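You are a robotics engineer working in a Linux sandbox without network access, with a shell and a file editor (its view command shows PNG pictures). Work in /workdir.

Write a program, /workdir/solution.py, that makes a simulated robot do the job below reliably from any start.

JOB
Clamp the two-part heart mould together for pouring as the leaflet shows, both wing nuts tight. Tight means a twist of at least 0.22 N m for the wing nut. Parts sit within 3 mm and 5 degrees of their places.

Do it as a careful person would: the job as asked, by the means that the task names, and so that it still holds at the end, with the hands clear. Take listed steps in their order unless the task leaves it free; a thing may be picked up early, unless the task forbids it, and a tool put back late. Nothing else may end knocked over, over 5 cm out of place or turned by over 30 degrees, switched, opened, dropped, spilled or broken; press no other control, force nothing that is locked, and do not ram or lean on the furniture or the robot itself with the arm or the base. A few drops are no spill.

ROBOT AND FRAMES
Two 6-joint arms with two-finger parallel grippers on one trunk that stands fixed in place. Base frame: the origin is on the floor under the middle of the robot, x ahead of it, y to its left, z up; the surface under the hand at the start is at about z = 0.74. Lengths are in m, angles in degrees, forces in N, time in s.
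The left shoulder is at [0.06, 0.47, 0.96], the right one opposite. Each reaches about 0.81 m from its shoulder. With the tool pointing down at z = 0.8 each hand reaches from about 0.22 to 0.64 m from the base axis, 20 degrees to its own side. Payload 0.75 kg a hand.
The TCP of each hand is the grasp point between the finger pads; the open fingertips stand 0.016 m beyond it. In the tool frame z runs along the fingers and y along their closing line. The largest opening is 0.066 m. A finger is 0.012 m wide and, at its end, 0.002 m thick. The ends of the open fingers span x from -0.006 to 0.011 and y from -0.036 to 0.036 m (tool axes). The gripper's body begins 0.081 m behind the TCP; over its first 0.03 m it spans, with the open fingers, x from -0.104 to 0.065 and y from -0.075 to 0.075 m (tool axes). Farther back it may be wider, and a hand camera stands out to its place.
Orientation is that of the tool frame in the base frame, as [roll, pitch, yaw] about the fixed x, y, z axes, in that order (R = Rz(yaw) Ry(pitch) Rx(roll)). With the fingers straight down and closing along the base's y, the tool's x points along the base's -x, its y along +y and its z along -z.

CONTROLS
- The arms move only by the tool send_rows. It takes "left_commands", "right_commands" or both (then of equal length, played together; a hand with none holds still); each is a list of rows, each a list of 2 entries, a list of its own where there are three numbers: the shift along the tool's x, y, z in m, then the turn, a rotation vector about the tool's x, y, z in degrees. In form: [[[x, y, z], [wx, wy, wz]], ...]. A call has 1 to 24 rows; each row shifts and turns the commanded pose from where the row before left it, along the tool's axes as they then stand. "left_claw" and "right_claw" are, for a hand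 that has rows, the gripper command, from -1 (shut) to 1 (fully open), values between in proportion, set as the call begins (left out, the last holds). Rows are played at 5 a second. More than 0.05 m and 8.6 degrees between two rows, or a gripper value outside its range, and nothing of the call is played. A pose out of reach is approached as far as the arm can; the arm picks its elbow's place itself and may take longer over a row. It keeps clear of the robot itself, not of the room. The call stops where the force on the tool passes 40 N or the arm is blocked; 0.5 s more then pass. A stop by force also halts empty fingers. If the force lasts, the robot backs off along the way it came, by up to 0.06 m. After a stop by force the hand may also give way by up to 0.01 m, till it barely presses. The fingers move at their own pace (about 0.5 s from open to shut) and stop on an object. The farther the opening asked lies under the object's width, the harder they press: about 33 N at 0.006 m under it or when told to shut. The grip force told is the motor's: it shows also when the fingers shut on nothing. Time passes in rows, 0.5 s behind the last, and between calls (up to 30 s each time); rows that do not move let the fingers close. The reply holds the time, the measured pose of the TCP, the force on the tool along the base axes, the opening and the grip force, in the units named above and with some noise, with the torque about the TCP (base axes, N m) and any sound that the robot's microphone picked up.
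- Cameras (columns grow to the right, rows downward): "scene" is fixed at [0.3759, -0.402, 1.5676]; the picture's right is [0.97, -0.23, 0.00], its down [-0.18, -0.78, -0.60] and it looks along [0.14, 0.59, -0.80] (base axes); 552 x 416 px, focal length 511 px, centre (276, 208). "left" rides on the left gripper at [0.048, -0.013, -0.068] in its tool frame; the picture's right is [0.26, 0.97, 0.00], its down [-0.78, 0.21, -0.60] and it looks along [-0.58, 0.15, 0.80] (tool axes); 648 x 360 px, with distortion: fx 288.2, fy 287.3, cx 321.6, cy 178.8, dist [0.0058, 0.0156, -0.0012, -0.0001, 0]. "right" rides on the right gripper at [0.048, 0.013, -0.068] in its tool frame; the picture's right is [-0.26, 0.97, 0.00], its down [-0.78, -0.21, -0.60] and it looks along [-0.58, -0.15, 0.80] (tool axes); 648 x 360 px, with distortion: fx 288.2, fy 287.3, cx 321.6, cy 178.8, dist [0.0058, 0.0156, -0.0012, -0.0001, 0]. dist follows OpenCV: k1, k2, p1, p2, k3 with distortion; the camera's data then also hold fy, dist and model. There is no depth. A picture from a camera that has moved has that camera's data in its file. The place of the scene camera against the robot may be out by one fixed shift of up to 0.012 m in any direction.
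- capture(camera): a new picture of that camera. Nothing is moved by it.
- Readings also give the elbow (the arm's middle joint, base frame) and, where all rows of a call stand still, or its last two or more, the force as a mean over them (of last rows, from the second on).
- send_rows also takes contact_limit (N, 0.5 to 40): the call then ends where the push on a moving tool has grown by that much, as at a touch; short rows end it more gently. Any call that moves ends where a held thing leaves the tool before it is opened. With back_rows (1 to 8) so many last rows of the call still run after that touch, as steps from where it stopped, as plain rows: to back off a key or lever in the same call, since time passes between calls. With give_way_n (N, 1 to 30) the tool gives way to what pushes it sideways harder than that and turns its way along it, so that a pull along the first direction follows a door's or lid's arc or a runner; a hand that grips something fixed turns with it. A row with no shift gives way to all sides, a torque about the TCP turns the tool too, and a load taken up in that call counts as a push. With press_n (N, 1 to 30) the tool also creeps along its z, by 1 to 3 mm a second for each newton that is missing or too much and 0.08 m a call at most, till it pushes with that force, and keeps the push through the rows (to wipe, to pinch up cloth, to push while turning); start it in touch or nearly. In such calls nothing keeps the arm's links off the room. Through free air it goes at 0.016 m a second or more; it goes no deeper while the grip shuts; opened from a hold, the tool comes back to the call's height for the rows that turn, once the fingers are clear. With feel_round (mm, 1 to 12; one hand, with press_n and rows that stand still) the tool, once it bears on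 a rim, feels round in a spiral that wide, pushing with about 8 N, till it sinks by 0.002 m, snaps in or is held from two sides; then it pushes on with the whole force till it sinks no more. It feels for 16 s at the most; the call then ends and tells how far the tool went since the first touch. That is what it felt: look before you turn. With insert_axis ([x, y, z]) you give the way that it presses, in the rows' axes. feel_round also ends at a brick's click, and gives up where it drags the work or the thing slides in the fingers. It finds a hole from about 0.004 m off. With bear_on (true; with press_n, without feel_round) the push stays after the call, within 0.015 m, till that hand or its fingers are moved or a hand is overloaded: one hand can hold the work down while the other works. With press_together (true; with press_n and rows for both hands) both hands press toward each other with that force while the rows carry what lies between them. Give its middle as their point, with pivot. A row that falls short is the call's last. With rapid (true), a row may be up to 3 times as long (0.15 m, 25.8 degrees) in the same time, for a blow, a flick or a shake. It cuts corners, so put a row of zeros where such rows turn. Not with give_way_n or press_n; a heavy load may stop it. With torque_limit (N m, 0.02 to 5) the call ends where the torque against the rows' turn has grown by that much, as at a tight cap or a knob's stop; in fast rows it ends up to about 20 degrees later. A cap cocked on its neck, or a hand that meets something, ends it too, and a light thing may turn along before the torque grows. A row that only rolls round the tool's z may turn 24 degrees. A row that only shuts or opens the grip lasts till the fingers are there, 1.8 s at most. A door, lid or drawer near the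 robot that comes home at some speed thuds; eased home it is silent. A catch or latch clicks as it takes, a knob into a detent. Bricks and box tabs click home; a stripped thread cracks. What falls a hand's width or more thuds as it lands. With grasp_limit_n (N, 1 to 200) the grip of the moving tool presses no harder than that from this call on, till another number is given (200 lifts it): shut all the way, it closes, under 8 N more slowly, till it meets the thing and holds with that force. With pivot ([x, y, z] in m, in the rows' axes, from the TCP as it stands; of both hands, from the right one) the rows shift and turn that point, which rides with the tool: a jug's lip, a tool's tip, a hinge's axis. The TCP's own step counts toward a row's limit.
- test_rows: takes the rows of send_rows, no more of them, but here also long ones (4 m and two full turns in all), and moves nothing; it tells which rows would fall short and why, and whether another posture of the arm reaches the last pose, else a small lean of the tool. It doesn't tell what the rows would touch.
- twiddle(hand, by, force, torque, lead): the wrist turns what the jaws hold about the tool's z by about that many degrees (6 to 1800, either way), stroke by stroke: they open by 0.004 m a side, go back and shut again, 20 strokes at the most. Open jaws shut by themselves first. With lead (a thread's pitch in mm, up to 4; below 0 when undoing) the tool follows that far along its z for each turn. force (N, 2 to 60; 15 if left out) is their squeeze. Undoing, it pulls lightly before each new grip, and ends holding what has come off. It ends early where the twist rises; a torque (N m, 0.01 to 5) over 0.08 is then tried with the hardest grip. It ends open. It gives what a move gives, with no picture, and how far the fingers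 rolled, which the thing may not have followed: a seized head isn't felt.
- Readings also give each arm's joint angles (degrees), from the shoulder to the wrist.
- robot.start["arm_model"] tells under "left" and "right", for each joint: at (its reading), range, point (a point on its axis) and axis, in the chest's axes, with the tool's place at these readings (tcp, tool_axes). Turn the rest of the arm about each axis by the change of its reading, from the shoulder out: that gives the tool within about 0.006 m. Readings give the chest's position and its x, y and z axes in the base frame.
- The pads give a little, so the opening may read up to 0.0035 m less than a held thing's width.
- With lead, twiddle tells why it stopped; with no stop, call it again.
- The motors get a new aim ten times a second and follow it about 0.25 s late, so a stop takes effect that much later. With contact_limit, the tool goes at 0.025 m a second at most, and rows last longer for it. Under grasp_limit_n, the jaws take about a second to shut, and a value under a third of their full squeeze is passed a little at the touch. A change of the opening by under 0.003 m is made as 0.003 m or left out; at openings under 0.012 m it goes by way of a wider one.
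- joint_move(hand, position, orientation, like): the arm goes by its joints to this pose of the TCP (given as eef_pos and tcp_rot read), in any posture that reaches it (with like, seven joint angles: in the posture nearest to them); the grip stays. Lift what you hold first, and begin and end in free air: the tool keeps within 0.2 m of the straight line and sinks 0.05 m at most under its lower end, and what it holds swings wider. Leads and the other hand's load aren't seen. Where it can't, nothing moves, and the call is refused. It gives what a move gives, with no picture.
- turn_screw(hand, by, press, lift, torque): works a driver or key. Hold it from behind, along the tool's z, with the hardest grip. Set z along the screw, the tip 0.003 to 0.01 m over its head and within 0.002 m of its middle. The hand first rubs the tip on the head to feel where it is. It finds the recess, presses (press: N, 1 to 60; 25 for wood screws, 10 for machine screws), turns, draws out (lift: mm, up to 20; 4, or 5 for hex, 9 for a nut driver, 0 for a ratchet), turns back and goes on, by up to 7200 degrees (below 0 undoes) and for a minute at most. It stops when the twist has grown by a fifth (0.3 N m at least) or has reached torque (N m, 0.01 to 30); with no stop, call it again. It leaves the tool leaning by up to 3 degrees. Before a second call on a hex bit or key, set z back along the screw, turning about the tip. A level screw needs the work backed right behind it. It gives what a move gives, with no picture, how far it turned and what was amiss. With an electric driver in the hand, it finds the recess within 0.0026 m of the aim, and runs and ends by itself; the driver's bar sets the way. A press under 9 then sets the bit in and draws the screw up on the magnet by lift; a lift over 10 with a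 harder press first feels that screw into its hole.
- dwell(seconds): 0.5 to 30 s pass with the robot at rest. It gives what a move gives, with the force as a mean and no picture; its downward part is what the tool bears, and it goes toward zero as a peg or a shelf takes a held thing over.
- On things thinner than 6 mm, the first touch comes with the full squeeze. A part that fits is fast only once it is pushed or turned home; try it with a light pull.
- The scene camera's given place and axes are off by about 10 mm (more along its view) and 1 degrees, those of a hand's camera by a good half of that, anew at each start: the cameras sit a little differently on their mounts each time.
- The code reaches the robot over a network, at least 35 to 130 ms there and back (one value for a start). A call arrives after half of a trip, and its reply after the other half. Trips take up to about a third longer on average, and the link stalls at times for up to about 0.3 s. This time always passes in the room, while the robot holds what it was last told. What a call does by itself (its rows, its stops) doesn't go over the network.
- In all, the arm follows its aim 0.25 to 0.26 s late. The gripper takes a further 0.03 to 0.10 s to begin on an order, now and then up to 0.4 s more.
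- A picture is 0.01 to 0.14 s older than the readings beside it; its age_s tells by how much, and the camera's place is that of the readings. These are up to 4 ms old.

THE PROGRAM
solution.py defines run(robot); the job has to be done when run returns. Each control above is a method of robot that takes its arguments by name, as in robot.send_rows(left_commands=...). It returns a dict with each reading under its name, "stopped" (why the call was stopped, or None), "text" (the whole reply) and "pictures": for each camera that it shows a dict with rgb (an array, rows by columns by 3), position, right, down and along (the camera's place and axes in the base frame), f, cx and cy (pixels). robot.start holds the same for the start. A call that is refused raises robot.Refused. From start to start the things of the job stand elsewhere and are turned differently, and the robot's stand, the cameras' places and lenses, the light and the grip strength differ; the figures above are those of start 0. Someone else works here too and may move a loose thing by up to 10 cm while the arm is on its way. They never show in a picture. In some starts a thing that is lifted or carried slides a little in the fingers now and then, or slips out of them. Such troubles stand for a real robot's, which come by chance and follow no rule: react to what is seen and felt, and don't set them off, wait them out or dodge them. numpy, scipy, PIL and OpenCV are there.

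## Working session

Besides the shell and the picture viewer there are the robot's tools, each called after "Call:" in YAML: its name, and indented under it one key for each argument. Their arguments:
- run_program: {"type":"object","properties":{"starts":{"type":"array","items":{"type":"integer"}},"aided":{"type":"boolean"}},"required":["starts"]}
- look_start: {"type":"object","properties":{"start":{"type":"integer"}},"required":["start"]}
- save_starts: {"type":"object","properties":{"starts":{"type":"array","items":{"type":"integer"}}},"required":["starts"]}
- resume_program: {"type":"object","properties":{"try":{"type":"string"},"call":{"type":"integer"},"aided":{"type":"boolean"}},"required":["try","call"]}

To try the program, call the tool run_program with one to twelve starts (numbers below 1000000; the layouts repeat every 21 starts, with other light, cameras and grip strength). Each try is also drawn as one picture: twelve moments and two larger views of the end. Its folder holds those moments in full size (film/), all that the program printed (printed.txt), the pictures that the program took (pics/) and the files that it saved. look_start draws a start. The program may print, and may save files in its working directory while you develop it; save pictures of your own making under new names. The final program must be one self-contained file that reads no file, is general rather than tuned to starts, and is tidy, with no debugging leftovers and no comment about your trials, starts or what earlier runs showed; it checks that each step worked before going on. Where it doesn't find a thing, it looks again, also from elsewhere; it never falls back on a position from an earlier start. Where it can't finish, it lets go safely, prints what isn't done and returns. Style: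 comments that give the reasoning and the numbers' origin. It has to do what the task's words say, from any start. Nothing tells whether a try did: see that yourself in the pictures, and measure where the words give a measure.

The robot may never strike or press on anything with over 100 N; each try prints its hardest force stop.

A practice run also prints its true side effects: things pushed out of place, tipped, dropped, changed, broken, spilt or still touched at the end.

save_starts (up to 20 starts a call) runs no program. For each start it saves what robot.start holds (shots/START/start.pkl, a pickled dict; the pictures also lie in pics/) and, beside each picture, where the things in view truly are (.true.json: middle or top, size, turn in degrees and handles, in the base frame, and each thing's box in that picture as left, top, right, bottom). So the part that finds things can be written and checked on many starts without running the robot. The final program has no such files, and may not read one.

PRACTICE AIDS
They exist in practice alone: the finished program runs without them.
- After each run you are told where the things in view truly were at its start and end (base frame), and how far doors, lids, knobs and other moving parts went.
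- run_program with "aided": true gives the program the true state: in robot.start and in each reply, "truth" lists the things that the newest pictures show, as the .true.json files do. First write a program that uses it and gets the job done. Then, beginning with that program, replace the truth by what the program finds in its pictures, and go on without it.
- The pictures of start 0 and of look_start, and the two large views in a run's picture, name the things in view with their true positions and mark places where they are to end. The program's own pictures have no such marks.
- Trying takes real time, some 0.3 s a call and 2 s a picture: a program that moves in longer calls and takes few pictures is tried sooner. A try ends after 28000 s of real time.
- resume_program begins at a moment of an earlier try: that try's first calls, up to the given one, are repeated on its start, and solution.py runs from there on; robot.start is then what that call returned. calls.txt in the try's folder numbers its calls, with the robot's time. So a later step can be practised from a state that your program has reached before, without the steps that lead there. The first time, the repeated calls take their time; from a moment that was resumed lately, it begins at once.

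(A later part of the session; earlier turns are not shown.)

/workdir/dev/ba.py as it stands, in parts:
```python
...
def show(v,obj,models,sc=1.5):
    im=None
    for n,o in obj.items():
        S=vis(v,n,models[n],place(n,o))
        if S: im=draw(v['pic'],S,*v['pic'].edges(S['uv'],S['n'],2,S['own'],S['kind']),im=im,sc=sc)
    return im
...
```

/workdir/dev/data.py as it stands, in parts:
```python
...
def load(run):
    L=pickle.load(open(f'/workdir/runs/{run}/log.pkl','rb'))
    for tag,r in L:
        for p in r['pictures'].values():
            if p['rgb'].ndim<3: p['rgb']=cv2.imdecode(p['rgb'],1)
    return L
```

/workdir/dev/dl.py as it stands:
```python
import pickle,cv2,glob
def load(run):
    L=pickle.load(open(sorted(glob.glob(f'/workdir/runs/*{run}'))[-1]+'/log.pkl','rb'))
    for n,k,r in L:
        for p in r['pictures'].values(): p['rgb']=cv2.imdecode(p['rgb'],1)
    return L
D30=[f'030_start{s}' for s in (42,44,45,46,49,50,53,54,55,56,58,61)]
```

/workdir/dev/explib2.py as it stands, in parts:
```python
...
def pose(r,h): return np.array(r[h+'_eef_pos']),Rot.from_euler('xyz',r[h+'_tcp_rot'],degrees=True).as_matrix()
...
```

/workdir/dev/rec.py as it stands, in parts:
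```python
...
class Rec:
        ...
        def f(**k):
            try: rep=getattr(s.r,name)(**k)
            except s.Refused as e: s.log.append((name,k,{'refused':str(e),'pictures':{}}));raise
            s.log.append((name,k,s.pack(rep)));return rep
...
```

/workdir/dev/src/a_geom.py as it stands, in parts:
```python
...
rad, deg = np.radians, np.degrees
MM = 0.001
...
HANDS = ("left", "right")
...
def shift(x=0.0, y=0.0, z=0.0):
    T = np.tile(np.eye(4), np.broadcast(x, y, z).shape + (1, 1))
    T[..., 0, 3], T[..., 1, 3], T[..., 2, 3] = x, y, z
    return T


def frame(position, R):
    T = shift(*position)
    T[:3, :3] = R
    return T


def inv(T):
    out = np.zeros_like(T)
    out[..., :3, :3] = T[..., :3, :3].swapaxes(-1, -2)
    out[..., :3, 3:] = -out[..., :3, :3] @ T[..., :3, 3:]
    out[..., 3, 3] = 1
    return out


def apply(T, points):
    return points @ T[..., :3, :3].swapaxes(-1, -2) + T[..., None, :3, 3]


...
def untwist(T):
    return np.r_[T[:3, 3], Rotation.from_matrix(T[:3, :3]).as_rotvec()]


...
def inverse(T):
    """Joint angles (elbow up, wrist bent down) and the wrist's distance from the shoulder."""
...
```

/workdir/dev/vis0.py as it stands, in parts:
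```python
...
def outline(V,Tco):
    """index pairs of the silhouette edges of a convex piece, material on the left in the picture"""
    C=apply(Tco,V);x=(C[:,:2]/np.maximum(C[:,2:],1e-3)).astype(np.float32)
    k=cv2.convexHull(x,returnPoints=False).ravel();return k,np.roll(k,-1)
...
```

View /workdir/view/a.png

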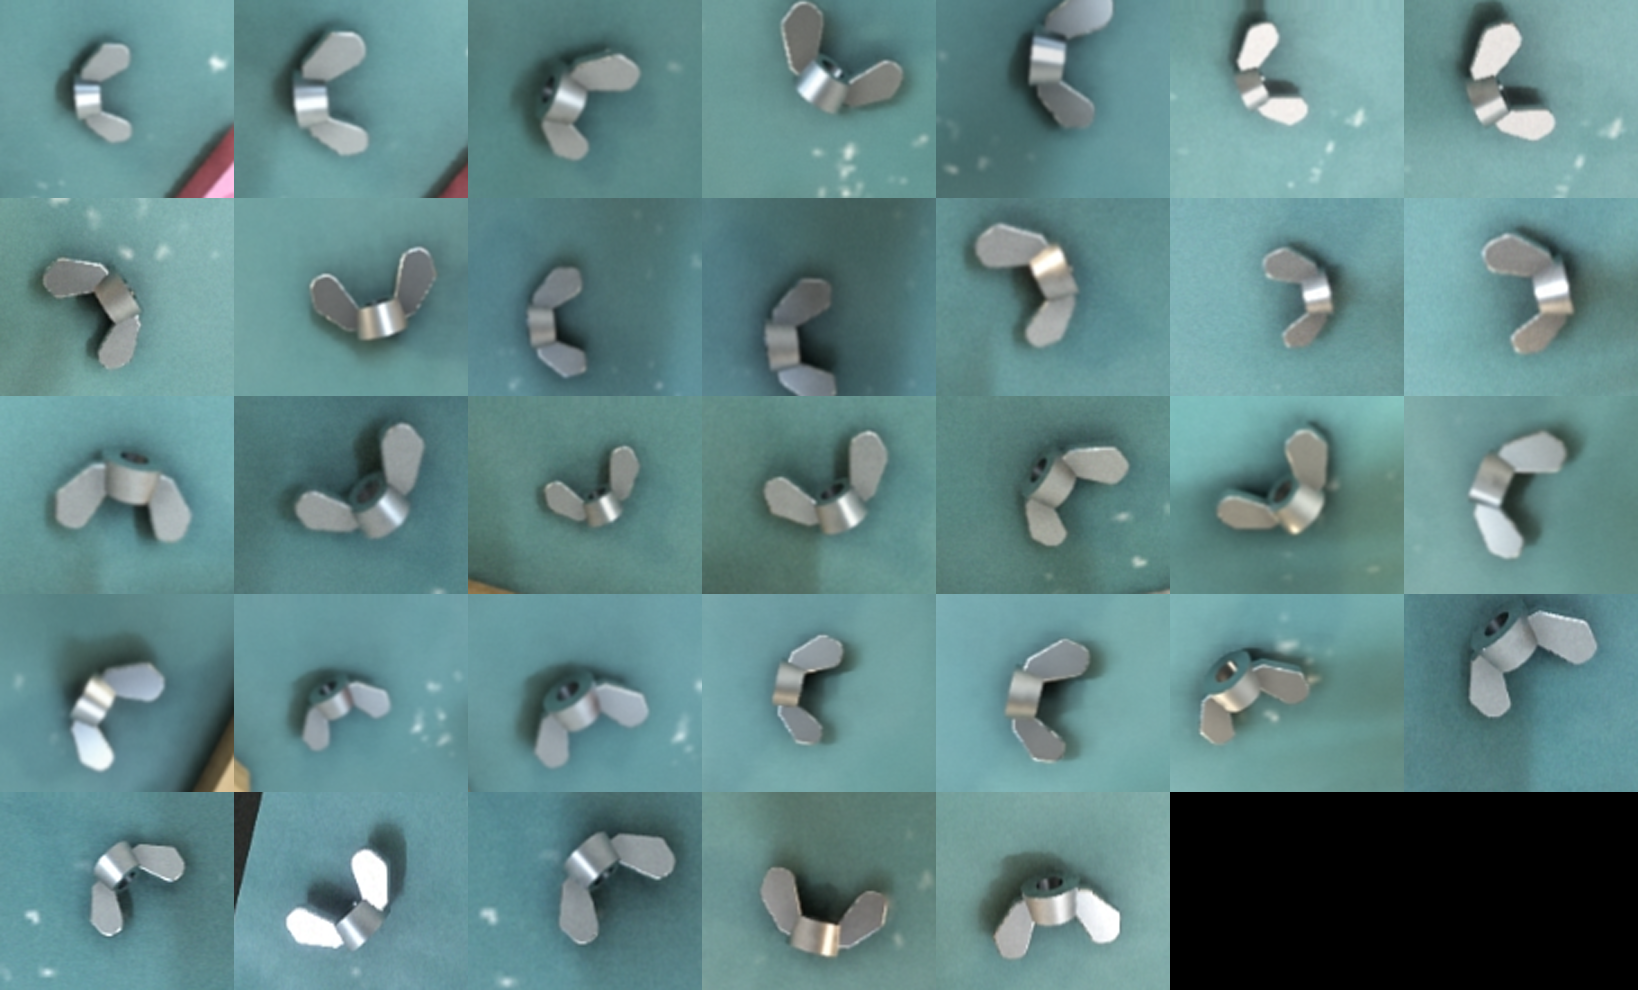

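```bash
cd /workdir/dev/src; cat > b_models.py <<'E'


# ---------------------------------------------------------------- shapes
# Sizes are in mm, measured from close pictures of the parts. A part's origin is the middle of its
# underside, x runs along its length and z up, as it sits in the finished mould.

OUTLINE, HOLE, SHEEN = range(3)  # an edge ends the part's colour, leads into the dark, or is any contrast


def ring(r, z, x=0.0):
    a = np.arange(24) * np.pi / 12
    r *= 1.006  # so that the polygon's sides straddle the circle
    return np.c_[x + r * np.cos(a), r * np.sin(a), np.full(24, z)]


def lathe(profile, x=0.0):
    return np.vstack([ring(r, z, x) for r, z in profile])


def rounded(length, width, r, z):
    corners = [np.c_[sx * (length / 2 - r) + r * np.cos(a), sy * (width / 2 - r) + r * np.sin(a), np.full(4, z)]
               for k, (sx, sy) in enumerate([(1, 1), (-1, 1), (-1, -1), (1, -1)])
               for a in [(k + np.linspace(0, 1, 4)) * np.pi / 2]]
    return np.vstack(corners)


def slab(length, width, r, bottom, top):
    return np.vstack([rounded(length, width, r, bottom), rounded(length, width, r, top)])


class Shape:
    """Convex pieces, each with the kind of edge its outline makes, and further lines that show."""

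    def __init__(self, colour, pieces, lines=(), middle=0.0):
        self.colour = colour
        self.pieces = [(V * MM, kind) for V, kind in pieces]
        self.lines = [(V * MM, kind) for V, kind in lines]
        self.faces = [np.unique(ConvexHull(V).equations.round(7), axis=0) for V, _ in self.pieces]
        self.corners = np.vstack([V for V, _ in self.pieces + self.lines])
        self.middle = np.array([0, 0, middle * MM])
        self.radius = np.linalg.norm(self.corners - self.middle, axis=1).max()


def loop(points):
    return np.vstack([points, points[:1]])


def hole(r, z, x=0.0):
    return loop(ring(r, z, x))[::-1], HOLE


def wing(side):
    edge = [(7, 3), (10.5, 3.3), (19.4, 12.3), (18.6, 18), (16.5, 20.6), (13.5, 21.2), (10.5, 20.2), (6.2, 10)]
    return np.array([(side * x, y, z) for x, z in edge for y in (-1.3, 1.3)])


STUD, STUD_TOP, PIN_HOLE = 78, 69, 31  # studs and pin holes lie this far either side of the middle
SHAPES = {
    # The plate's sides mirror the table, so only its top face is an outline.
    "base": Shape("grey", [(slab(194, 90, 0.3, 0, 12), None)]
                  + [(lathe([(3.8, 12), (3.8, STUD_TOP - 1), (2.9, STUD_TOP)], s * STUD), SHEEN) for s in (-1, 1)],
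                  [(loop(rounded(194, 90, 0.3, 12)), OUTLINE)], middle=12),
    # The pin holes begin on the floor of the hearts, 6 mm under the top.
    "pink": Shape("pink", [(slab(118, 56, 3.5, 0, 20), OUTLINE)], [hole(3.14, 14, s * PIN_HOLE) for s in (-1, 1)], 10),
    "blue": Shape("blue", [(slab(118, 56, 3.4, 0, 18), OUTLINE)],
                  [hole(3.64, 18, s * PIN_HOLE) for s in (-1, 1)] + [hole(6.27, 18)], 9),
    "bar": Shape("brown", [(slab(188, 44, 6.5, 0, 8), OUTLINE)], [hole(4.63, 8, s * STUD) for s in (-1, 1)] + [hole(7.08, 8)], 4),
    "block": Shape("tan", [(slab(150, 50, 4.4, 0, 20), OUTLINE)], [hole(6.6, 20, 50)], 10),
    "rest": Shape(None, [(slab(130, 60, 1, 0, 12), None)], middle=6),
    "pin": Shape("brass", [(lathe([(2, 0), (3, 1), (3, 33), (2, 34)]), OUTLINE)], middle=17),
    "nut": Shape("grey", [(lathe([(7.9, 0), (6.3, 9.8)]), OUTLINE), (wing(-1), OUTLINE), (wing(1), OUTLINE)], middle=10),
    "funnel": Shape("orange", [(lathe([(6.5, 15), (24, 40), (24, 50)]), OUTLINE), (lathe([(5.5, 0), (5.5, 15)]), OUTLINE)], middle=30),
}


def finger(points, side, opening):
    """Points of one finger, given from its pad outward, in the tool's frame (mm)."""
    return np.array(points, float) * [1, side, 1] + [0, side * opening / 2 / MM, 0]


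# Measured from the hand cameras' pictures: the wedge of a finger, and the shelf it stands on.
FINGER_TIP = [(8.2, 0, 16.5), (-1.8, 0, 16.5), (8.2, 2, 16.5), (-1.8, 2, 16.5)]
FINGER_ROOT = [(-22, 5.5, -39.5), (-22, 20, -39.5), (16.3, 19.7, -24.5), (19, 4, -30), (-26, 6, -50), (20, 6, -50), (20, 28, -45)]
FINGER_SHELF = [(19, 6, -33), (19, 150, -33), (-10, 6, -45), (-10, 150, -45), (25, 6, -52), (25, 150, -52)]


def finger_edges(opening):
    """The three straight edges of each finger that stand out in the hand's own picture."""
    front, back, outer = np.array(FINGER_TIP[:3])
    edges = [(front, back), (back, np.array(FINGER_ROOT[0])), (np.array(FINGER_ROOT[2]), outer)]
    ends = [(a + 0.12 * (b - a), a + 0.88 * (b - a)) for a, b in edges]
    return Shape("dark", [], [(finger(e, side, opening)[::-side], OUTLINE) for e in ends for side in (-1, 1)])
E
cat > c_vision.py <<'E'


# ---------------------------------------------------------------- pictures

def soft(x, width):
    """0 well under zero, 1 well over it."""
    return np.clip(0.5 + x / (2 * width), 0, 1)


class Picture:
    """A hand camera's picture without its distortion, with a map of each colour in it."""

    def __init__(self, data, table_colour):
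        self.f, self.centre = np.array([data["f"], data["fy"]]), np.array([data["cx"], data["cy"]])
        K = np.array([[self.f[0], 0, self.centre[0]], [0, self.f[1], self.centre[1]], [0, 0, 1]])
        self.size = data["rgb"].shape[1::-1]
        maps = cv2.initUndistortRectifyMap(K, np.array(data["dist"], float), None, K, self.size, cv2.CV_32FC1)
        rgb = cv2.remap(data["rgb"].astype(np.float32), *maps, cv2.INTER_CUBIC, borderMode=cv2.BORDER_REPLICATE)
        self.rgb = cv2.GaussianBlur(rgb, (0, 0), 0.6)
        self.clear = np.ones(rgb.shape[:2], np.float32)  # 0 where the fingers are
        # Log ratios to green don't change with shade. The teal table is the reference that takes
        # the light's and the camera's cast out of them.
        smooth = np.maximum(cv2.GaussianBlur(rgb, (0, 0), 0.8), 0) + 4
        red, blue = np.log(smooth[..., 0] / smooth[..., 1]), np.log(smooth[..., 2] / smooth[..., 1])
        bright = smooth.max(2)
        teal = (red < -0.2) & (blue < 0.12) & (blue > -0.25) & (bright > 55)
        if table_colour is None or teal.mean() > 0.3:
            table_colour = [np.median(m[teal]) for m in (red, blue, bright)] if teal.any() else [-0.38, 0, 140]
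        self.table_colour = table_colour
        red, blue, bright = red - table_colour[0] - 0.33, blue - table_colour[1], bright / table_colour[2]
        self.red, self.blue, self.bright = red, blue, bright
        warm = soft(red + 0.02, 0.08) * soft(-blue - 0.16, 0.06) * soft(-blue - 0.4 * red, 0.08)
        is_blue = soft(-red - 0.15, 0.05) * soft(blue - 0.11, 0.04)
        self.colours = {
            "table": soft(-red - 0.17, 0.06) * soft(blue + 0.3, 0.06) * (1 - is_blue),
            "grey": soft(red + 0.18, 0.06) * soft(0.17 - red, 0.06) * soft(0.2 - np.abs(blue), 0.06) * soft(bright - 0.4, 0.12),
            "pink": soft(red - 0.14, 0.08) * soft(blue + 0.25 * red, 0.08),
            "blue": is_blue,
            "tan": warm * soft(0.42 - red, 0.1),
            "brown": warm * soft(red - 0.15, 0.06) * soft(blue + 0.85, 0.15),
            "brass": soft(red + 0.05, 0.1) * soft(-blue - 0.5, 0.15),
            "orange": soft(red - 0.42, 0.1) * soft(-blue - 0.62, 0.15),
            "dark": soft(0.6 - bright, 0.2) * soft(red + 0.25, 0.08)}

    def project(self, points):
        return points[..., :2] / np.maximum(points[..., 2:], 1e-3) * self.f + self.centre

    def sample(self, image, pixels):
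        """The image's values at an array of pixels; zero outside the picture."""
        flat = np.clip(pixels, -99, 9999).astype(np.float32).reshape(-1, 2)
        rows = np.resize(flat, (len(flat) // 512 + 1, 512, 2))
        values = cv2.remap(image, rows, None, cv2.INTER_LINEAR)
        return values.reshape(-1, *image.shape[2:])[:len(flat)].reshape(pixels.shape[:-1] + image.shape[2:])

    def paint(self, image, points, value):
        """Fill the outline of a convex piece, given in the camera's frame."""
        pixels = np.clip(self.project(points), -5000, 5000).astype(np.float32)
        cv2.fillConvexPoly(image, np.round(cv2.convexHull(pixels) * 8).astype(np.int32), value, shift=3)

    def hide_fingers(self, tool, opening):
        self.clear[:] = 1
        for piece, side in itertools.product((FINGER_TIP + FINGER_ROOT, FINGER_SHELF), (-1, 1)):
            self.paint(self.clear, apply(tool, finger(piece, side, opening) * MM), 0)
        self.clear = cv2.erode(self.clear, np.ones((7, 7)), borderValue=0)


def crossed(faces, points, eye, beyond=False):
    """Whether the line of sight to each point (or on past it) runs through a convex piece."""
    way = eye - points
    length = np.linalg.norm(way, axis=1, keepdims=True)
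    rate = way / length @ faces[:, :3].T * (-1 if beyond else 1)
    room = -(points @ faces[:, :3].T + faces[:, 3] + 0.3 * MM)
    t = room / np.where(np.abs(rate) < 1e-9, 1e-9, rate)
    return np.where(rate < 0, t, 0).max(1).clip(0) < np.minimum(np.where(rate > 0, t, 1).min(1), length[:, 0])


def contour(shape, pose, picture, others=(), count=220):
    """Points on the edges that a shape shows at a pose in the camera's frame.

    Gives the points (shape's frame), their outward normals in the picture, the kinds of edge and
    which of them are in view. `others` are the (shape, pose) that may stand in front.
    """
    starts, ends, kinds, owners = [], [], [], []
    paths = [(V, kind, -1) for V, kind in shape.lines]
    for k, (V, kind) in enumerate(shape.pieces):
        if kind is not None:
            hull = cv2.convexHull(picture.project(apply(pose, V)).astype(np.float32), returnPoints=False).ravel()
            paths.append((loop(V[hull])[::-1], kind, k))
    for V, kind, owner in paths:
        starts.append(V[:-1])
        ends.append(V[1:])
        kinds += [kind] * (len(V) - 1)
        owners += [owner] * (len(V) - 1)
    a, b = np.vstack(starts), np.vstack(ends)
    length = np.linalg.norm(b - a, axis=1) + 1e-9
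    total = np.cumsum(length)
    step = max(total[-1] / count, 2 * pose[2, 3] / picture.f[0])  # no closer than two pixels
    at = np.arange(step / 2, total[-1], step)
    i = np.searchsorted(total, at)
    tangents = (b - a)[i] / length[i, None]
    points, kinds, owners = b[i] - (total[i] - at)[:, None] * tangents, np.array(kinds)[i], np.array(owners)[i]
    eye, own = inv(pose)[:3, 3], np.ones(len(points), bool)
    for k, faces in enumerate(shape.faces):
        inner = crossed(faces, points, eye) | (crossed(faces, points, eye, beyond=True) & (kinds == OUTLINE))
        own &= ~inner | (owners == k) | (kinds == HOLE)
    points, tangents, kinds = points[own], tangents[own], kinds[own]
    seen = apply(pose, points)
    pixels = picture.project(seen)
    along = picture.project(apply(pose, points + 1e-4 * tangents)) - pixels
    along /= np.linalg.norm(along, axis=1, keepdims=True) + 1e-12
    visible = (picture.sample(picture.clear, pixels) > 0.99) & (seen[:, 2] > 0.02)
    for other, T in others:
        for faces in other.faces if visible.any() else ():
            visible[visible] = ~crossed(faces, apply(inv(T), seen[visible]), inv(T)[:3, 3])
    return points, np.c_[-along[:, 1], along[:, 0]], kinds, visible


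def find_edges(picture, colour, pixels, normals, kinds, reach):
    """Offset along each normal of the best edge of its kind within reach, and whether there is one.

    The colour maps choose the edge; the plain gradient places it, as blur doesn't bias that.
    """
    t = np.arange(-round(2 * reach) - 6, round(2 * reach) + 7) / 2
    line = pixels[:, None] + t[:, None] * normals[:, None]
    side = np.c_[-normals[:, 1], normals[:, 0]][:, None]
    rgb = sum(picture.sample(picture.rgb, line + k * side) for k in (-1, 0, 1)) / 3
    own = picture.sample(picture.colours[colour], line)
    gradient = np.linalg.norm(rgb[:, 6:-4] - rgb[:, 4:-6], axis=2)
    inner, outer = own[:, 2:-10], own[:, 10:-2]
    darker = (rgb[:, 3:-9] - rgb[:, 9:-3]).sum(2) / (rgb[:, 3:-9].sum(2) + 30)
    kinds = kinds[:, None]
    fits = np.select([kinds == OUTLINE, kinds == HOLE], [inner - outer, inner * np.minimum(4 * darker, 1)], 1.0)
    strength = gradient[:, 1:-1]
    peak = (strength >= gradient[:, :-2]) & (strength > gradient[:, 2:]) & (strength > 7) & (fits > 0.2)
    score = np.where(peak, fits * np.sqrt(strength) * np.exp(-0.7 * (t[6:-6] / reach) ** 2), 0)
    rows, best = np.arange(len(pixels)), score.argmax(1)
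    before, at, after = (gradient[rows, best + k] for k in range(3))
    between = 0.25 * (before - after) / np.minimum(before - 2 * at + after, -1e-6)
    found = score[rows, best] > 0
    return np.where(found, t[6:-6][best] + between, 0), found


def nudged(pose, v):
    """The pose shifted and turned about its own origin, in the axes of its parent."""
    R = Rotation.from_rotvec(v[..., 3:]).as_matrix()
    out = np.tile(pose, v.shape[:-1] + (1, 1))
    out[..., :3, :3], out[..., :3, 3] = R @ pose[:3, :3], pose[:3, 3] + v[..., :3]
    return out


def difference(pose, start):
    return np.r_[pose[:3, 3] - start[:3, 3], Rotation.from_matrix(pose[:3, :3] @ start[:3, :3].T).as_rotvec()]


class Sighting:
    """A shape's pose in a picture, fitted to its edges under a prior (expected, spread)."""

    def __init__(self, picture, shape, expected, spread, others=(), start=None, reaches=(3, 2)):
        self.pose = expected if start is None else start
        self.count = self.hits = self.support = self.in_view = self.surprise = 0
        for reach in reaches:
            points, normals, kinds, visible = contour(shape, self.pose, picture, others)
            if visible.sum() < 8:
                self.count = self.hits = self.support = 0
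                return
            points, normals, kinds = points[visible], normals[visible], kinds[visible]
            pixels = picture.project(apply(self.pose, points))
            offset, found = find_edges(picture, shape.colour, pixels, normals, kinds, reach)
            edges = pixels + offset[:, None] * normals
            scale, swell = max(0.3 * reach, 0.5), 0.0
            for _ in range(4):
                seen = apply(self.pose, points)
                error = ((edges - picture.project(seen)) * normals).sum(1)
                slope = normals * picture.f / seen[:, 2:]
                slope = np.c_[slope, -(slope * seen[:, :2]).sum(1) / seen[:, 2]]
                J = np.c_[slope, np.cross(seen - self.pose[:3, 3], slope)]
                # Neighbouring edge points err together, so each counts as if it were good to a pixel.
                weight = found / (1 + ((error - swell) / scale) ** 2) / max(1, scale**2)
                # Glare or shadow swells all edges alike, by some 0.25 px. That must not pass for depth.
                total, mean = weight.sum() + 0.25**-2, weight @ J
                self.information = J.T @ (J * weight[:, None]) - np.outer(mean, mean) / total
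                self.pull = J.T @ (weight * error) - mean * (weight @ error) / total
                off = difference(self.pose, expected)
                goal = spread @ np.linalg.solve(np.eye(6) + self.information @ spread, self.pull + self.information @ off)
                self.pose, self.pull = nudged(expected, goal), self.pull - self.information @ (goal - off)
                error = error - J @ (goal - off)
                swell = weight @ error / total
        match = found * np.exp(-0.5 * ((error - swell) / 0.8) ** 2)
        self.count, self.hits, self.in_view = len(match), match.sum(), visible.mean()
        self.support = self.hits / self.count
        self.surprise = goal @ self.pull
        self.marks = pixels, match


def outline_scores(picture, shape, poses, blur, others=(), against=None):
    """For poses near the first: the share of its outline that has the right colours on both sides."""
    points, normals, kinds, visible = contour(shape, poses[0], picture, others, count=70)
    use = (kinds == OUTLINE) & (visible if against is None else True)
    if use.sum() < 4:
        return np.zeros(len(poses))
    pixels, across = picture.project(apply(poses, points[use])), normals[use] * 1.3 * blur
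    own = cv2.GaussianBlur(picture.colours[shape.colour] * picture.clear, (0, 0), 0.6 * blur)
    around = 1 - own if against is None else cv2.GaussianBlur(picture.colours[against], (0, 0), 0.6 * blur)
    return (picture.sample(own, pixels - across) * picture.sample(around * picture.clear, pixels + across)).mean(1)
E
cd ..; cat > build.sh <<'E'
#!/bin/bash
cd /workdir/dev; cat src/*.py > lib.py
E
chmod +x build.sh; ./build.sh; python3 -c "import lib; print({k:(len(s.corners),[len(f) for f in s.faces]) for k,s in lib.SHAPES.items()})"; cat data.py; grep -n "def mount" -A6 *.py | head -20; python3 - <<'E'
import json
L=json.load(open('/workdir/dev/layouts.json'));print(type(L),list(L.items())[0] if isinstance(L,dict) else L[0])
E
```

```text
{'base': (193, [18, 50, 50]), 'pink': (82, [18]), 'blue': (107, [18]), 'bar': (107, [18]), 'block': (57, [18]), 'rest': (32, [18]), 'pin': (96, [74]), 'nut': (80, [26, 10, 10]), 'funnel': (120, [50, 26])}
import pickle,cv2,numpy as np
from scipy.spatial.transform import Rotation as Rot
def load(run):
    L=pickle.load(open(f'/workdir/runs/{run}/log.pkl','rb'))
    for tag,r in L:
        for p in r['pictures'].values():
            if p['rgb'].ndim<3: p['rgb']=cv2.imdecode(p['rgb'],1)
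    return L
fing.py:5:def mount(h):
fing.py-6-    s=1 if h=='right' else -1
fing.py-7-    R=np.c_[[-.256*s,.9666,0],[-.7757,-.2053*s,-.5969],[-.577,-.1528*s,.8024]]
fing.py-8-    return frame((.0477,.0125*s,-.0672),Rot.from_matrix(R).as_matrix())
fing.py-9-if __name__=='__main__':
fing.py-10-  for run in ('007_start5','007_start6'):
fing.py-11-    L=load(run)
<class 'dict'> ('0', [{'name': 'blue mould half', 'centre': [0.559, 0.323, 0.749], 'size': [0.118, 0.056, 0.018], 'yaw': 8.0, 'tilt': 0, 'foot_top_z': [0.74, 0.758]}, {'name': 'clamp bar', 'centre': [0.589, 0.068, 0.756], 'size': [0.188, 0.044, 0.008], 'yaw': -93.0, 'tilt': 0, 'foot_top_z': [0.752, 0.76], 'box': [431, 184, 460, 212]}, {'name': 'clamp bar rest', 'centre': [0.589, 0.068, 0.746], 'size': [0.13, 0.06, 0.012], 'yaw': -93.0, 'tilt': 0, 'foot_top_z': [0.74, 0.752]}, {'name': 'clamp base', 'centre': [0.487, 0.135, 0.774], 'size': [0.194, 0.09, 0.069], 'yaw': -87.0, 'tilt': 0, 'foot_top_z': [0.74, 0.809], 'box': [478, 33, 668, 117]}, {'name': 'core pin', 'centre': [0.541, -0.139, 0.765], 'size': [0.006, 0.006, 0.034], 'yaw': -107.0, 'tilt': 0, 'foot_top_z': [0.748, 0.782], 'box': [344, 193, 349, 207]}, {'name': 'core pin', 'centre': [0.553, -0.101, 0.765], 'size': [0.006, 0.006, 0.034], 'yaw': -107.0, 'tilt': 0, 'foot_top_z': [0.748, 0.782], 'box': [372, 194, 380, 208]}, {'name': 'parts block', 'centre': [0.54, -0.144, 0.75], 'size': [0.15, 0.05, 0.02], 'yaw': -107.0, 'tilt': 0, 'foot_top_z': [0.74, 0.76], 'box': [287, 172, 399, 210]}, {'name': 'pink mould half', 'centre': [0.378, 0.087, 0.75], 'size': [0.118, 0.056, 0.02], 'yaw': 82.0, 'tilt': 0, 'foot_top_z': [0.74, 0.76], 'box': [468, -13, 631, 54]}, {'name': 'pouring funnel', 'centre': [0.425, -0.075, 0.765], 'size': [0.048, 0.048, 0.05], 'yaw': 125.0,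 'tilt': 0, 'foot_top_z': [0.74, 0.79], 'box': [359, 91, 408, 139]}, {'name': 'wing nut', 'centre': [0.352, -0.028, 0.748], 'size': [0.039, 0.017, 0.021], 'yaw': -154.0, 'tilt': 90, 'foot_top_z': [0.74, 0.757], 'box': [400, -5, 433, 35]}, {'name': 'wing nut', 'centre': [0.645, -0.176, 0.748], 'size': [0.039, 0.017, 0.021], 'yaw': 172.0, 'tilt': 90, 'foot_top_z': [0.74, 0.757], 'box': [331, 234, 345, 251]}])
```

```bash
cd /workdir/dev; python3 - <<'E'
import pickle,numpy as np
from lib import *
for s in (0,3,7,12,25,33):
    S=pickle.load(open(f'/workdir/shots/{s}/start.pkl','rb'))
    if s==0: print(S['arm_model']); print(S.keys())
    for h in HANDS:
        T=frame(S[h+'_eef_pos'],Rotation.from_euler('xyz',S[h+'_tcp_rot'],degrees=True).as_matrix());p=S['pictures'][h]
        C=frame(p['position'],Rotation.from_matrix(np.c_[p['right'],p['down'],p['along']]).as_matrix())
        q,d=inverse(inv(shift(.06,.47 if h=='left' else -.47,.96))@T)
        print(s,h,(untwist(inv(T)@C)*[1e3,1e3,1e3,57.3,57.3,57.3]).round(1),deg(q).round(1),S[h+'_joint angles'],S['chest position'],round(p['f'],1),p['cx'],p['rgb'].shape)
E
```

```text
{'left': {'at': [41.12, 9.26, 0.0, 82.18, 0.16, 89.4, 40.89], 'range': [[-175.0, 175.0], [-104.0, 70.0], [0.0, 0.0], [2.0, 178.0], [-175.0, 175.0], [-105.0, 126.0], [-175.0, 175.0]], 'point': [[0.06, 0.47, -0.048], [0.06, 0.47, 0.0], [0.06, 0.47, 0.0], [0.1407, 0.3996, 0.2865], [0.2913, 0.2681, 0.2815], [0.3666, 0.2024, 0.2789], [0.3652, 0.2032, 0.1742]], 'axis': [[0.0, 0.0, -1.0], [0.6576, 0.7534, 0.0], [0.0, 0.0, 0.0], [0.6576, 0.7534, 0.0], [-0.7531, 0.6574, 0.0252], [0.6575, 0.7534, -0.0028], [0.013, -0.0076, 0.9999]], 'slides': [False, False, False, False, False, False, False], 'tcp': [0.3641, 0.2039, 0.0792], 'tool_axes': [[-0.9999, 0.0031, 0.0122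], [0.0032, 1.0, 0.0075], [-0.0122, 0.0076, -0.9999]]}, 'right': {'at': [52.28, 17.88, 0.0, 78.18, 0.0, 84.85, 52.02], 'range': [[-175.0, 175.0], [-104.0, 70.0], [0.0, 0.0], [2.0, 178.0], [-175.0, 175.0], [-105.0, 126.0], [-175.0, 175.0]], 'point': [[0.06, -0.47, -0.048], [0.06, -0.47, 0.0], [0.06, -0.47, 0.0], [0.151, -0.3523, 0.2672], [0.2727, -0.195, 0.2461], [0.3335, -0.1164, 0.2356], [0.3325, -0.1177, 0.1309]], 'axis': [[0.0, 0.0, 1.0], [-0.791, 0.6118, 0.0], [0.0, 0.0, 0.0], [-0.791, 0.6118, 0.0], [0.6084, 0.7866, -0.1055], [-0.791, 0.6118, 0.0], [-0.0096, -0.0125, -0.9999]], 'slides': [False, False, False, False, False, False, False], 'tcp': [0.3317, -0.1188, 0.0359], 'tool_axes': [[-1.0, -0.0037, 0.0088], [-0.0038, 0.9999, -0.0124], [-0.0088, -0.0125, -0.9999]]}}
dict_keys(['stopped', 'text', 't', 'left_eef_pos', 'left_tcp_rot', 'left_contact_force', 'left_ft_torque', 'left_grip_width', 'left_grip_force', 'left_joint angles', 'left_elbow', 'right_eef_pos', 'right_tcp_rot', 'right_contact_force', 'right_ft_torque', 'right_grip_width', 'right_grip_force', 'right_joint angles', 'right_elbow', 'chest position', 'chest axes', 'pictures', 'arm_model'])
0 left [ 47.4 -11.7 -67.2 -31.3 -23.9  72.4] [-41.1   9.1  82.3  -0.2  89.3 -40.9] [41.1, 9.3, 0.0, 82.2, 0.2, 89.4, 40.9] [-0.0002, -0.0, 0.9602] 288.2 321.6 (360, 648, 3)
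0 right [ 47.   11.7 -67.4 -25.7 -33.3 100.8] [52.3 17.8 78.3 -0.  84.8 52.1] [52.3, 17.9, 0.0, 78.2, 0.0, 84.8, 52.0] [-0.0002, -0.0, 0.9602] 288.2 321.6 (360, 648, 3)
3 left [ 47.6 -12.1 -67.2 -31.2 -23.9  72.4] [-60.5  15.3  68.9  -0.   96.8 -60.3] [60.5, 15.4, 0.0, 68.7, 0.1, 96.8, 60.2] [-0.0, 0.0, 0.96] 288.2 321.6 (360, 648, 3)
3 right [ 47.1  12.5 -67.5 -25.8 -33.3 100.8] [50.3  7.  78.1 -0.1 95.6 50.1] [50.3, 7.1, 0.0, 78.0, -0.1, 95.7, 50.1] [-0.0, 0.0, 0.96] 288.2 321.6 (360, 648, 3)
7 left [ 46.6 -12.4 -67.1 -31.2 -24.   72.5] [-55.9  34.6  53.    0.1  93.4 -55.7] [55.9, 34.7, 0.0, 52.9, 0.0, 93.4, 55.6] [-0.0, -0.0001, 0.9601] 288.2 321.6 (360, 648, 3)
7 right [ 47.9  12.4 -67.4 -25.7 -33.3 100.9] [40.6  7.  82.  -0.1 91.9 40.4] [40.6, 7.0, 0.0, 81.9, 0.0, 91.9, 40.4] [-0.0, -0.0001, 0.9601] 288.2 321.6 (360, 648, 3)
12 left [ 47.8 -13.8 -67.1 -31.3 -24.   72.5] [-51.7  15.3  78.8   0.   86.8 -51.6] [51.7, 15.4, 0.0, 78.6, 0.0, 86.9, 51.6] [-0.0001, 0.0001, 0.9599] 288.2 321.6 (360, 648, 3)
12 right [ 47.4  12.9 -67.3 -25.8 -33.3 100.8] [28.2  9.2 88.2  0.  83.4 28.1] [28.2, 9.4, 0.0, 88.1, 0.0, 83.5, 28.0] [-0.0001, 0.0001, 0.9599] 288.2 321.6 (360, 648, 3)
25 left [ 48.3 -12.9 -67.3 -31.1 -23.9  72.5] [-63.5  34.9  42.9  -0.  103.2 -63.2] [63.5, 34.9, 0.0, 42.9, 0.1, 103.2, 63.2] [0.0001, -0.0001, 0.96] 288.2 321.6 (360, 648, 3)
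25 right [ 47.5  12.9 -67.8 -25.7 -33.3 100.8] [ 2.750e+01 -1.010e+01  1.132e+02  1.000e-01  7.770e+01  2.740e+01] [27.5, -10.0, 0.0, 113.1, 0.1, 77.7, 27.3] [0.0001, -0.0001, 0.96] 288.2 321.6 (360, 648, 3)
33 left [ 48.4 -12.3 -67.4 -31.2 -24.1  72.4] [-54.8  30.1  54.5   0.   96.5 -54.5] [54.8, 30.1, 0.0, 54.5, 0.0, 96.5, 54.5] [-0.0001, -0.0001, 0.96] 288.2 321.6 (360, 648, 3)
33 right [ 47.2  12.8 -67.7 -25.8 -33.5 100.8] [39.6  3.2 93.6 -0.  84.  39.4] [39.7, 3.3, 0.0, 93.5, 0.0, 84.0, 39.5] [-0.0001, -0.0001, 0.96] 288.2 321.6 (360, 648, 3)
```

```bash
cd /workdir/dev; python3 - <<'E'
import pickle,numpy as np
from lib import *
import dl,data
def pose(S,h): return frame(S[h+'_eef_pos'],Rotation.from_euler('xyz',S[h+'_tcp_rot'],degrees=True).as_matrix())
def cam(p): return frame(p['position'],Rotation.from_matrix(np.c_[p['right'],p['down'],p['along']]).as_matrix())
np.set_printoptions(precision=2,suppress=True,linewidth=150)
for run in ('007_start5','007_start6'):
    L=data.load(run)
    for h in HANDS:
        A=np.array([untwist(inv(pose(r,h))@cam(r['pictures'][h]))*[1e3,1e3,1e3,57.3,57.3,57.3] for t,r in L if h in r['pictures']])
        print(run,h,len(A),A[0],A.mean(0),A.std(0))
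for run in dl.D30[:4]:
    L=dl.load(run)
    for h in HANDS:
        A=[]
        for n,k,r in L:
            if 't' in r: last=r
            if h in r['pictures']: A.append(untwist(inv(pose(last,h))@cam(r['pictures'][h]))*[1e3,1e3,1e3,57.3,57.3,57.3])
        A=np.array(A);print(run,h,len(A),A[0],A.mean(0),A.std(0))
print(r['pictures'].keys(),{k:v for k,v in L[5][2]['pictures']['right'].items() if k!='rgb'})
E
```

```text
007_start5 left 22 [ 47.82 -13.33 -67.26 -31.2  -24.03  72.41] [ 47.47 -13.16 -67.37 -31.19 -23.99  72.41] [0.46 0.43 0.22 0.05 0.05 0.04]
007_start5 right 28 [ 49.07  13.27 -66.45 -25.74 -33.38 100.74] [ 48.86  13.04 -66.58 -25.69 -33.37 100.77] [0.31 0.34 0.17 0.05 0.05 0.03]
007_start6 left 22 [ 48.53 -12.73 -67.26 -31.29 -23.95  72.38] [ 47.71 -12.93 -67.33 -31.24 -23.92  72.4 ] [0.53 0.38 0.18 0.11 0.11 0.06]
007_start6 right 31 [ 47.6   12.93 -67.49 -25.83 -33.33 100.71] [ 47.42  12.68 -67.61 -25.75 -33.39 100.74] [0.18 0.3  0.19 0.11 0.12 0.05]
030_start42 left 8 [ 48.38 -12.2  -67.31 -31.16 -24.04  72.4 ] [ 47.94 -12.45 -67.2  -31.2  -23.99  72.41] [0.33 0.87 0.14 0.1  0.04 0.07]
030_start42 right 12 [ 47.41  12.73 -68.11 -25.66 -33.39 100.76] [ 47.12  12.42 -67.61 -25.68 -33.39 100.78] [0.27 0.43 0.26 0.05 0.06 0.03]
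030_start44 left 7 [ 46.96 -11.54 -67.26 -31.11 -23.99  72.4 ] [ 47.23 -12.39 -67.2  -31.16 -23.97  72.44] [0.48 0.96 0.25 0.1  0.1  0.04]
030_start44 right 13 [ 49.79  12.68 -66.27 -25.55 -33.4  100.77] [ 49.48  12.89 -65.97 -25.64 -33.39 100.78] [0.37 0.57 0.14 0.1  0.08 0.09]
030_start45 left 7 [ 47.45 -13.55 -66.98 -31.15 -23.98  72.48] [ 47.07 -13.06 -67.06 -31.12 -23.98  72.45] [0.59 0.62 0.24 0.06 0.03 0.03]
030_start45 right 14 [ 47.88  13.17 -67.74 -25.58 -33.41 100.79] [ 47.22  12.29 -67.56 -25.69 -33.36 100.8 ] [0.57 1.11 0.32 0.04 0.05 0.1 ]
030_start46 left 9 [ 47.86 -11.63 -67.17 -31.19 -23.94  72.49] [ 47.45 -12.41 -67.1  -31.18 -23.96  72.43] [0.62 0.74 0.2  0.04 0.03 0.05]
030_start46 right 12 [ 47.11  11.96 -67.85 -25.66 -33.28 100.8 ] [ 47.33  12.4  -67.53 -25.68 -33.33 100.78] [0.29 0.59 0.24 0.07 0.04 0.09]
dict_keys([]) {'position': array([ 0.23, -0.3 ,  1.07]), 'right': array([-0.71,  0.71, -0.04]), 'down': array([0.61, 0.64, 0.45]), 'along': array([ 0.35,  0.29, -0.89]), 'f': 288.2, 'cx': 321.6, 'cy': 178.8, 'fy': 287.3, 'dist': array([ 0.01,  0.02, -0.  , -0.  ,  0.  ]), 'model': 'radial', 'age_s': 0.024}
```

```bash
cd /workdir/dev; python3 - <<'E'
import pickle,numpy as np
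from lib import *
import dl,data
def pose(S,h): return frame(S[h+'_eef_pos'],Rotation.from_euler('xyz',S[h+'_tcp_rot'],degrees=True).as_matrix())
def cam(p): return frame(p['position'],Rotation.from_matrix(np.c_[p['right'],p['down'],p['along']]).as_matrix())
np.set_printoptions(precision=2,suppress=True,linewidth=150)
L=data.load('007_start5');h='right';prev=None
for t,r in L:
    if h in r['pictures']:
        print(t[:10].ljust(10),r['t'],untwist(inv(pose(r,h))@cam(r['pictures'][h]))[:3]*1e3,r['right_joint angles'],r['right_grip_width'])
L=dl.load('030_start45')
for i,(n,k,r) in enumerate(L):
    if 't' in r: last=r
    if h in r['pictures']: print(untwist(inv(pose(last,h))@cam(r['pictures'][h]))[:3]*1e3,last['right_joint angles'])
E
```

```text
start      0.0 [ 49.07  13.27 -66.45] [36.0, 12.8, 0.0, 80.7, 0.0, 87.5, 35.8] 0.066
claw       76.5 [ 49.12  13.27 -66.65] [14.8, -30.3, 0.0, 126.5, 0.1, 84.6, 14.8] 0.0499
claw       78.0 [ 49.12  13.27 -66.65] [14.8, -30.4, 0.0, 126.6, 0.0, 84.6, 14.8] 0.033
claw       79.5 [ 49.12  13.27 -66.65] [14.8, -30.4, 0.0, 126.6, 0.0, 84.6, 14.8] 0.0169
claw       81.0 [ 49.22  13.27 -66.65] [14.8, -30.4, 0.0, 126.6, 0.0, 84.6, 14.8] 0.006
claw       82.3 [ 49.12  13.27 -66.65] [14.8, -30.4, 0.0, 126.6, 0.0, 84.6, 14.8] 0.0
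clamp base 91.4 [ 48.82  12.32 -66.37] [48.4, 49.9, 0.0, 34.2, 1.9, 84.2, -132.0] 0.0655
clamp base 93.3 [ 48.7   12.53 -66.87] [43.8, 39.2, 0.0, 56.9, 9.2, 74.3, -125.7] 0.0655
clamp base 95.7 [ 48.97  12.62 -66.44] [57.2, 32.2, 0.0, 80.7, -13.5, 45.3, -124.1] 0.0655
clamp base 100.0 [ 48.31  13.19 -66.5 ] [48.5, 39.7, 0.0, 67.6, 8.4, 65.9, -45.3] 0.0655
clamp base 102.3 [ 48.4   13.01 -66.59] [61.9, 32.3, 0.0, 80.5, -18.3, 59.9, -43.3] 0.0655
clamp base 106.0 [ 48.59  13.71 -66.54] [56.2, 33.7, 0.0, 72.4, -0.7, 71.6, 19.4] 0.0655
clamp base 108.1 [ 48.49  13.45 -66.51] [71.3, 38.7, 0.0, 66.7, -22.1, 78.1, 32.8] 0.0655
clamp base 110.8 [ 49.    12.96 -66.66] [56.8, 25.4, 0.0, 80.8, 3.5, 65.7, 43.9] 0.0655
clamp base 112.5 [ 48.67  13.3  -66.78] [58.4, 30.7, 0.0, 80.8, -1.4, 55.4, 44.0] 0.0655
clamp base 115.4 [ 49.09  13.25 -66.51] [48.4, 48.2, 0.0, 38.1, 17.5, 92.1, 77.6] 0.0655
pouring fu 122.3 [ 48.47  12.37 -66.75] [53.1, -8.7, 0.0, 138.3, -23.7, 42.3, -73.2] 0.0655
pouring fu 127.0 [ 48.66  13.06 -66.12] [25.5, -9.9, 0.0, 147.1, 30.7, 38.2, -42.0] 0.0655
pouring fu 132.6 [ 49.22  12.8  -66.67] [52.2, -22.9, 0.0, 147.2, 0.5, 30.6, 127.0] 0.0655
wing nut   141.7 [ 48.82  12.62 -66.46] [23.4, 46.7, 0.0, 55.3, 16.7, 54.8, -150.0] 0.0655
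wing nut   144.8 [ 48.38  12.69 -66.41] [31.7, 48.1, 0.0, 56.5, -7.5, 54.0, -84.6] 0.0655
wing nut   146.7 [ 48.63  12.74 -66.78] [34.3, 39.7, 0.0, 68.1, -14.2, 50.6, -74.8] 0.0655
wing nut   149.2 [ 48.74  12.84 -66.46] [18.7, 37.3, 0.0, 72.3, -12.0, 67.2, -70.5] 0.0655
wing nut   152.7 [ 49.06  13.36 -66.41] [23.4, 47.4, 0.0, 50.8, -9.5, 95.7, 4.3] 0.0655
wing nut   155.4 [ 49.24  13.11 -66.61] [13.6, 37.9, 0.0, 73.7, 6.9, 73.8, 30.2] 0.0655
parts bloc 159.9 [ 48.57  13.14 -66.63] [33.1, 50.6, 0.0, 39.5, -12.6, 96.6, -51.7] 0.0655
parts bloc 163.3 [ 49.    13.28 -66.44] [29.7, 36.4, 0.0, 71.6, 1.8, 74.5, 12.2] 0.0655
parts bloc 167.4 [ 49.53  13.07 -67.01] [38.5, 35.8, 0.0, 71.7, -6.0, 62.6, 115.4] 0.0655
[ 47.88  13.17 -67.74] [30.8, 5.3, 0.0, 84.6, -0.1, 91.0, 30.6]
[ 47.06  12.7  -67.96] [46.4, -7.3, 0.0, 110.4, -2.3, 86.4, -13.0]
[ 46.88  12.99 -67.57] [29.9, 24.3, 0.0, 67.2, -4.9, 96.6, -30.3]
[ 47.79  12.82 -67.43] [43.8, 22.2, 0.0, 72.3, 8.4, 91.5, 58.6]
[ 47.37  11.66 -67.61] [50.5, 41.4, 0.0, 50.9, -10.9, 70.0, -146.9]
[ 45.47   8.58 -68.41] [35.1, 43.1, 0.0, 57.7, -15.9, 58.8, -139.0]
[ 47.14  12.36 -67.75] [32.6, 0.7, 0.0, 116.8, -8.9, 52.3, -143.1]
[ 46.98  11.93 -67.39] [31.3, 8.1, 0.0, 119.8, -10.2, 40.8, -142.3]
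[ 47.26  12.17 -67.19] [15.8, 44.3, 0.0, 54.0, 15.2, 89.5, -119.8]
[ 47.19  12.53 -67.54] [17.5, 45.9, 0.0, 62.1, 16.1, 79.2, -120.7]
[ 47.65  12.47 -67.49] [54.9, 35.8, 0.0, 69.2, 2.9, 74.2, -65.2]
[ 47.15  12.68 -67.26] [54.9, 38.9, 0.0, 73.5, 2.8, 65.2, -65.1]
[ 47.7   12.88 -67.35] [46.8, 20.9, 0.0, 94.1, 0.2, 67.2, -1.4]
[ 47.5   13.05 -67.21] [46.8, 25.0, 0.0, 98.9, 0.0, 56.7, -1.0]
```

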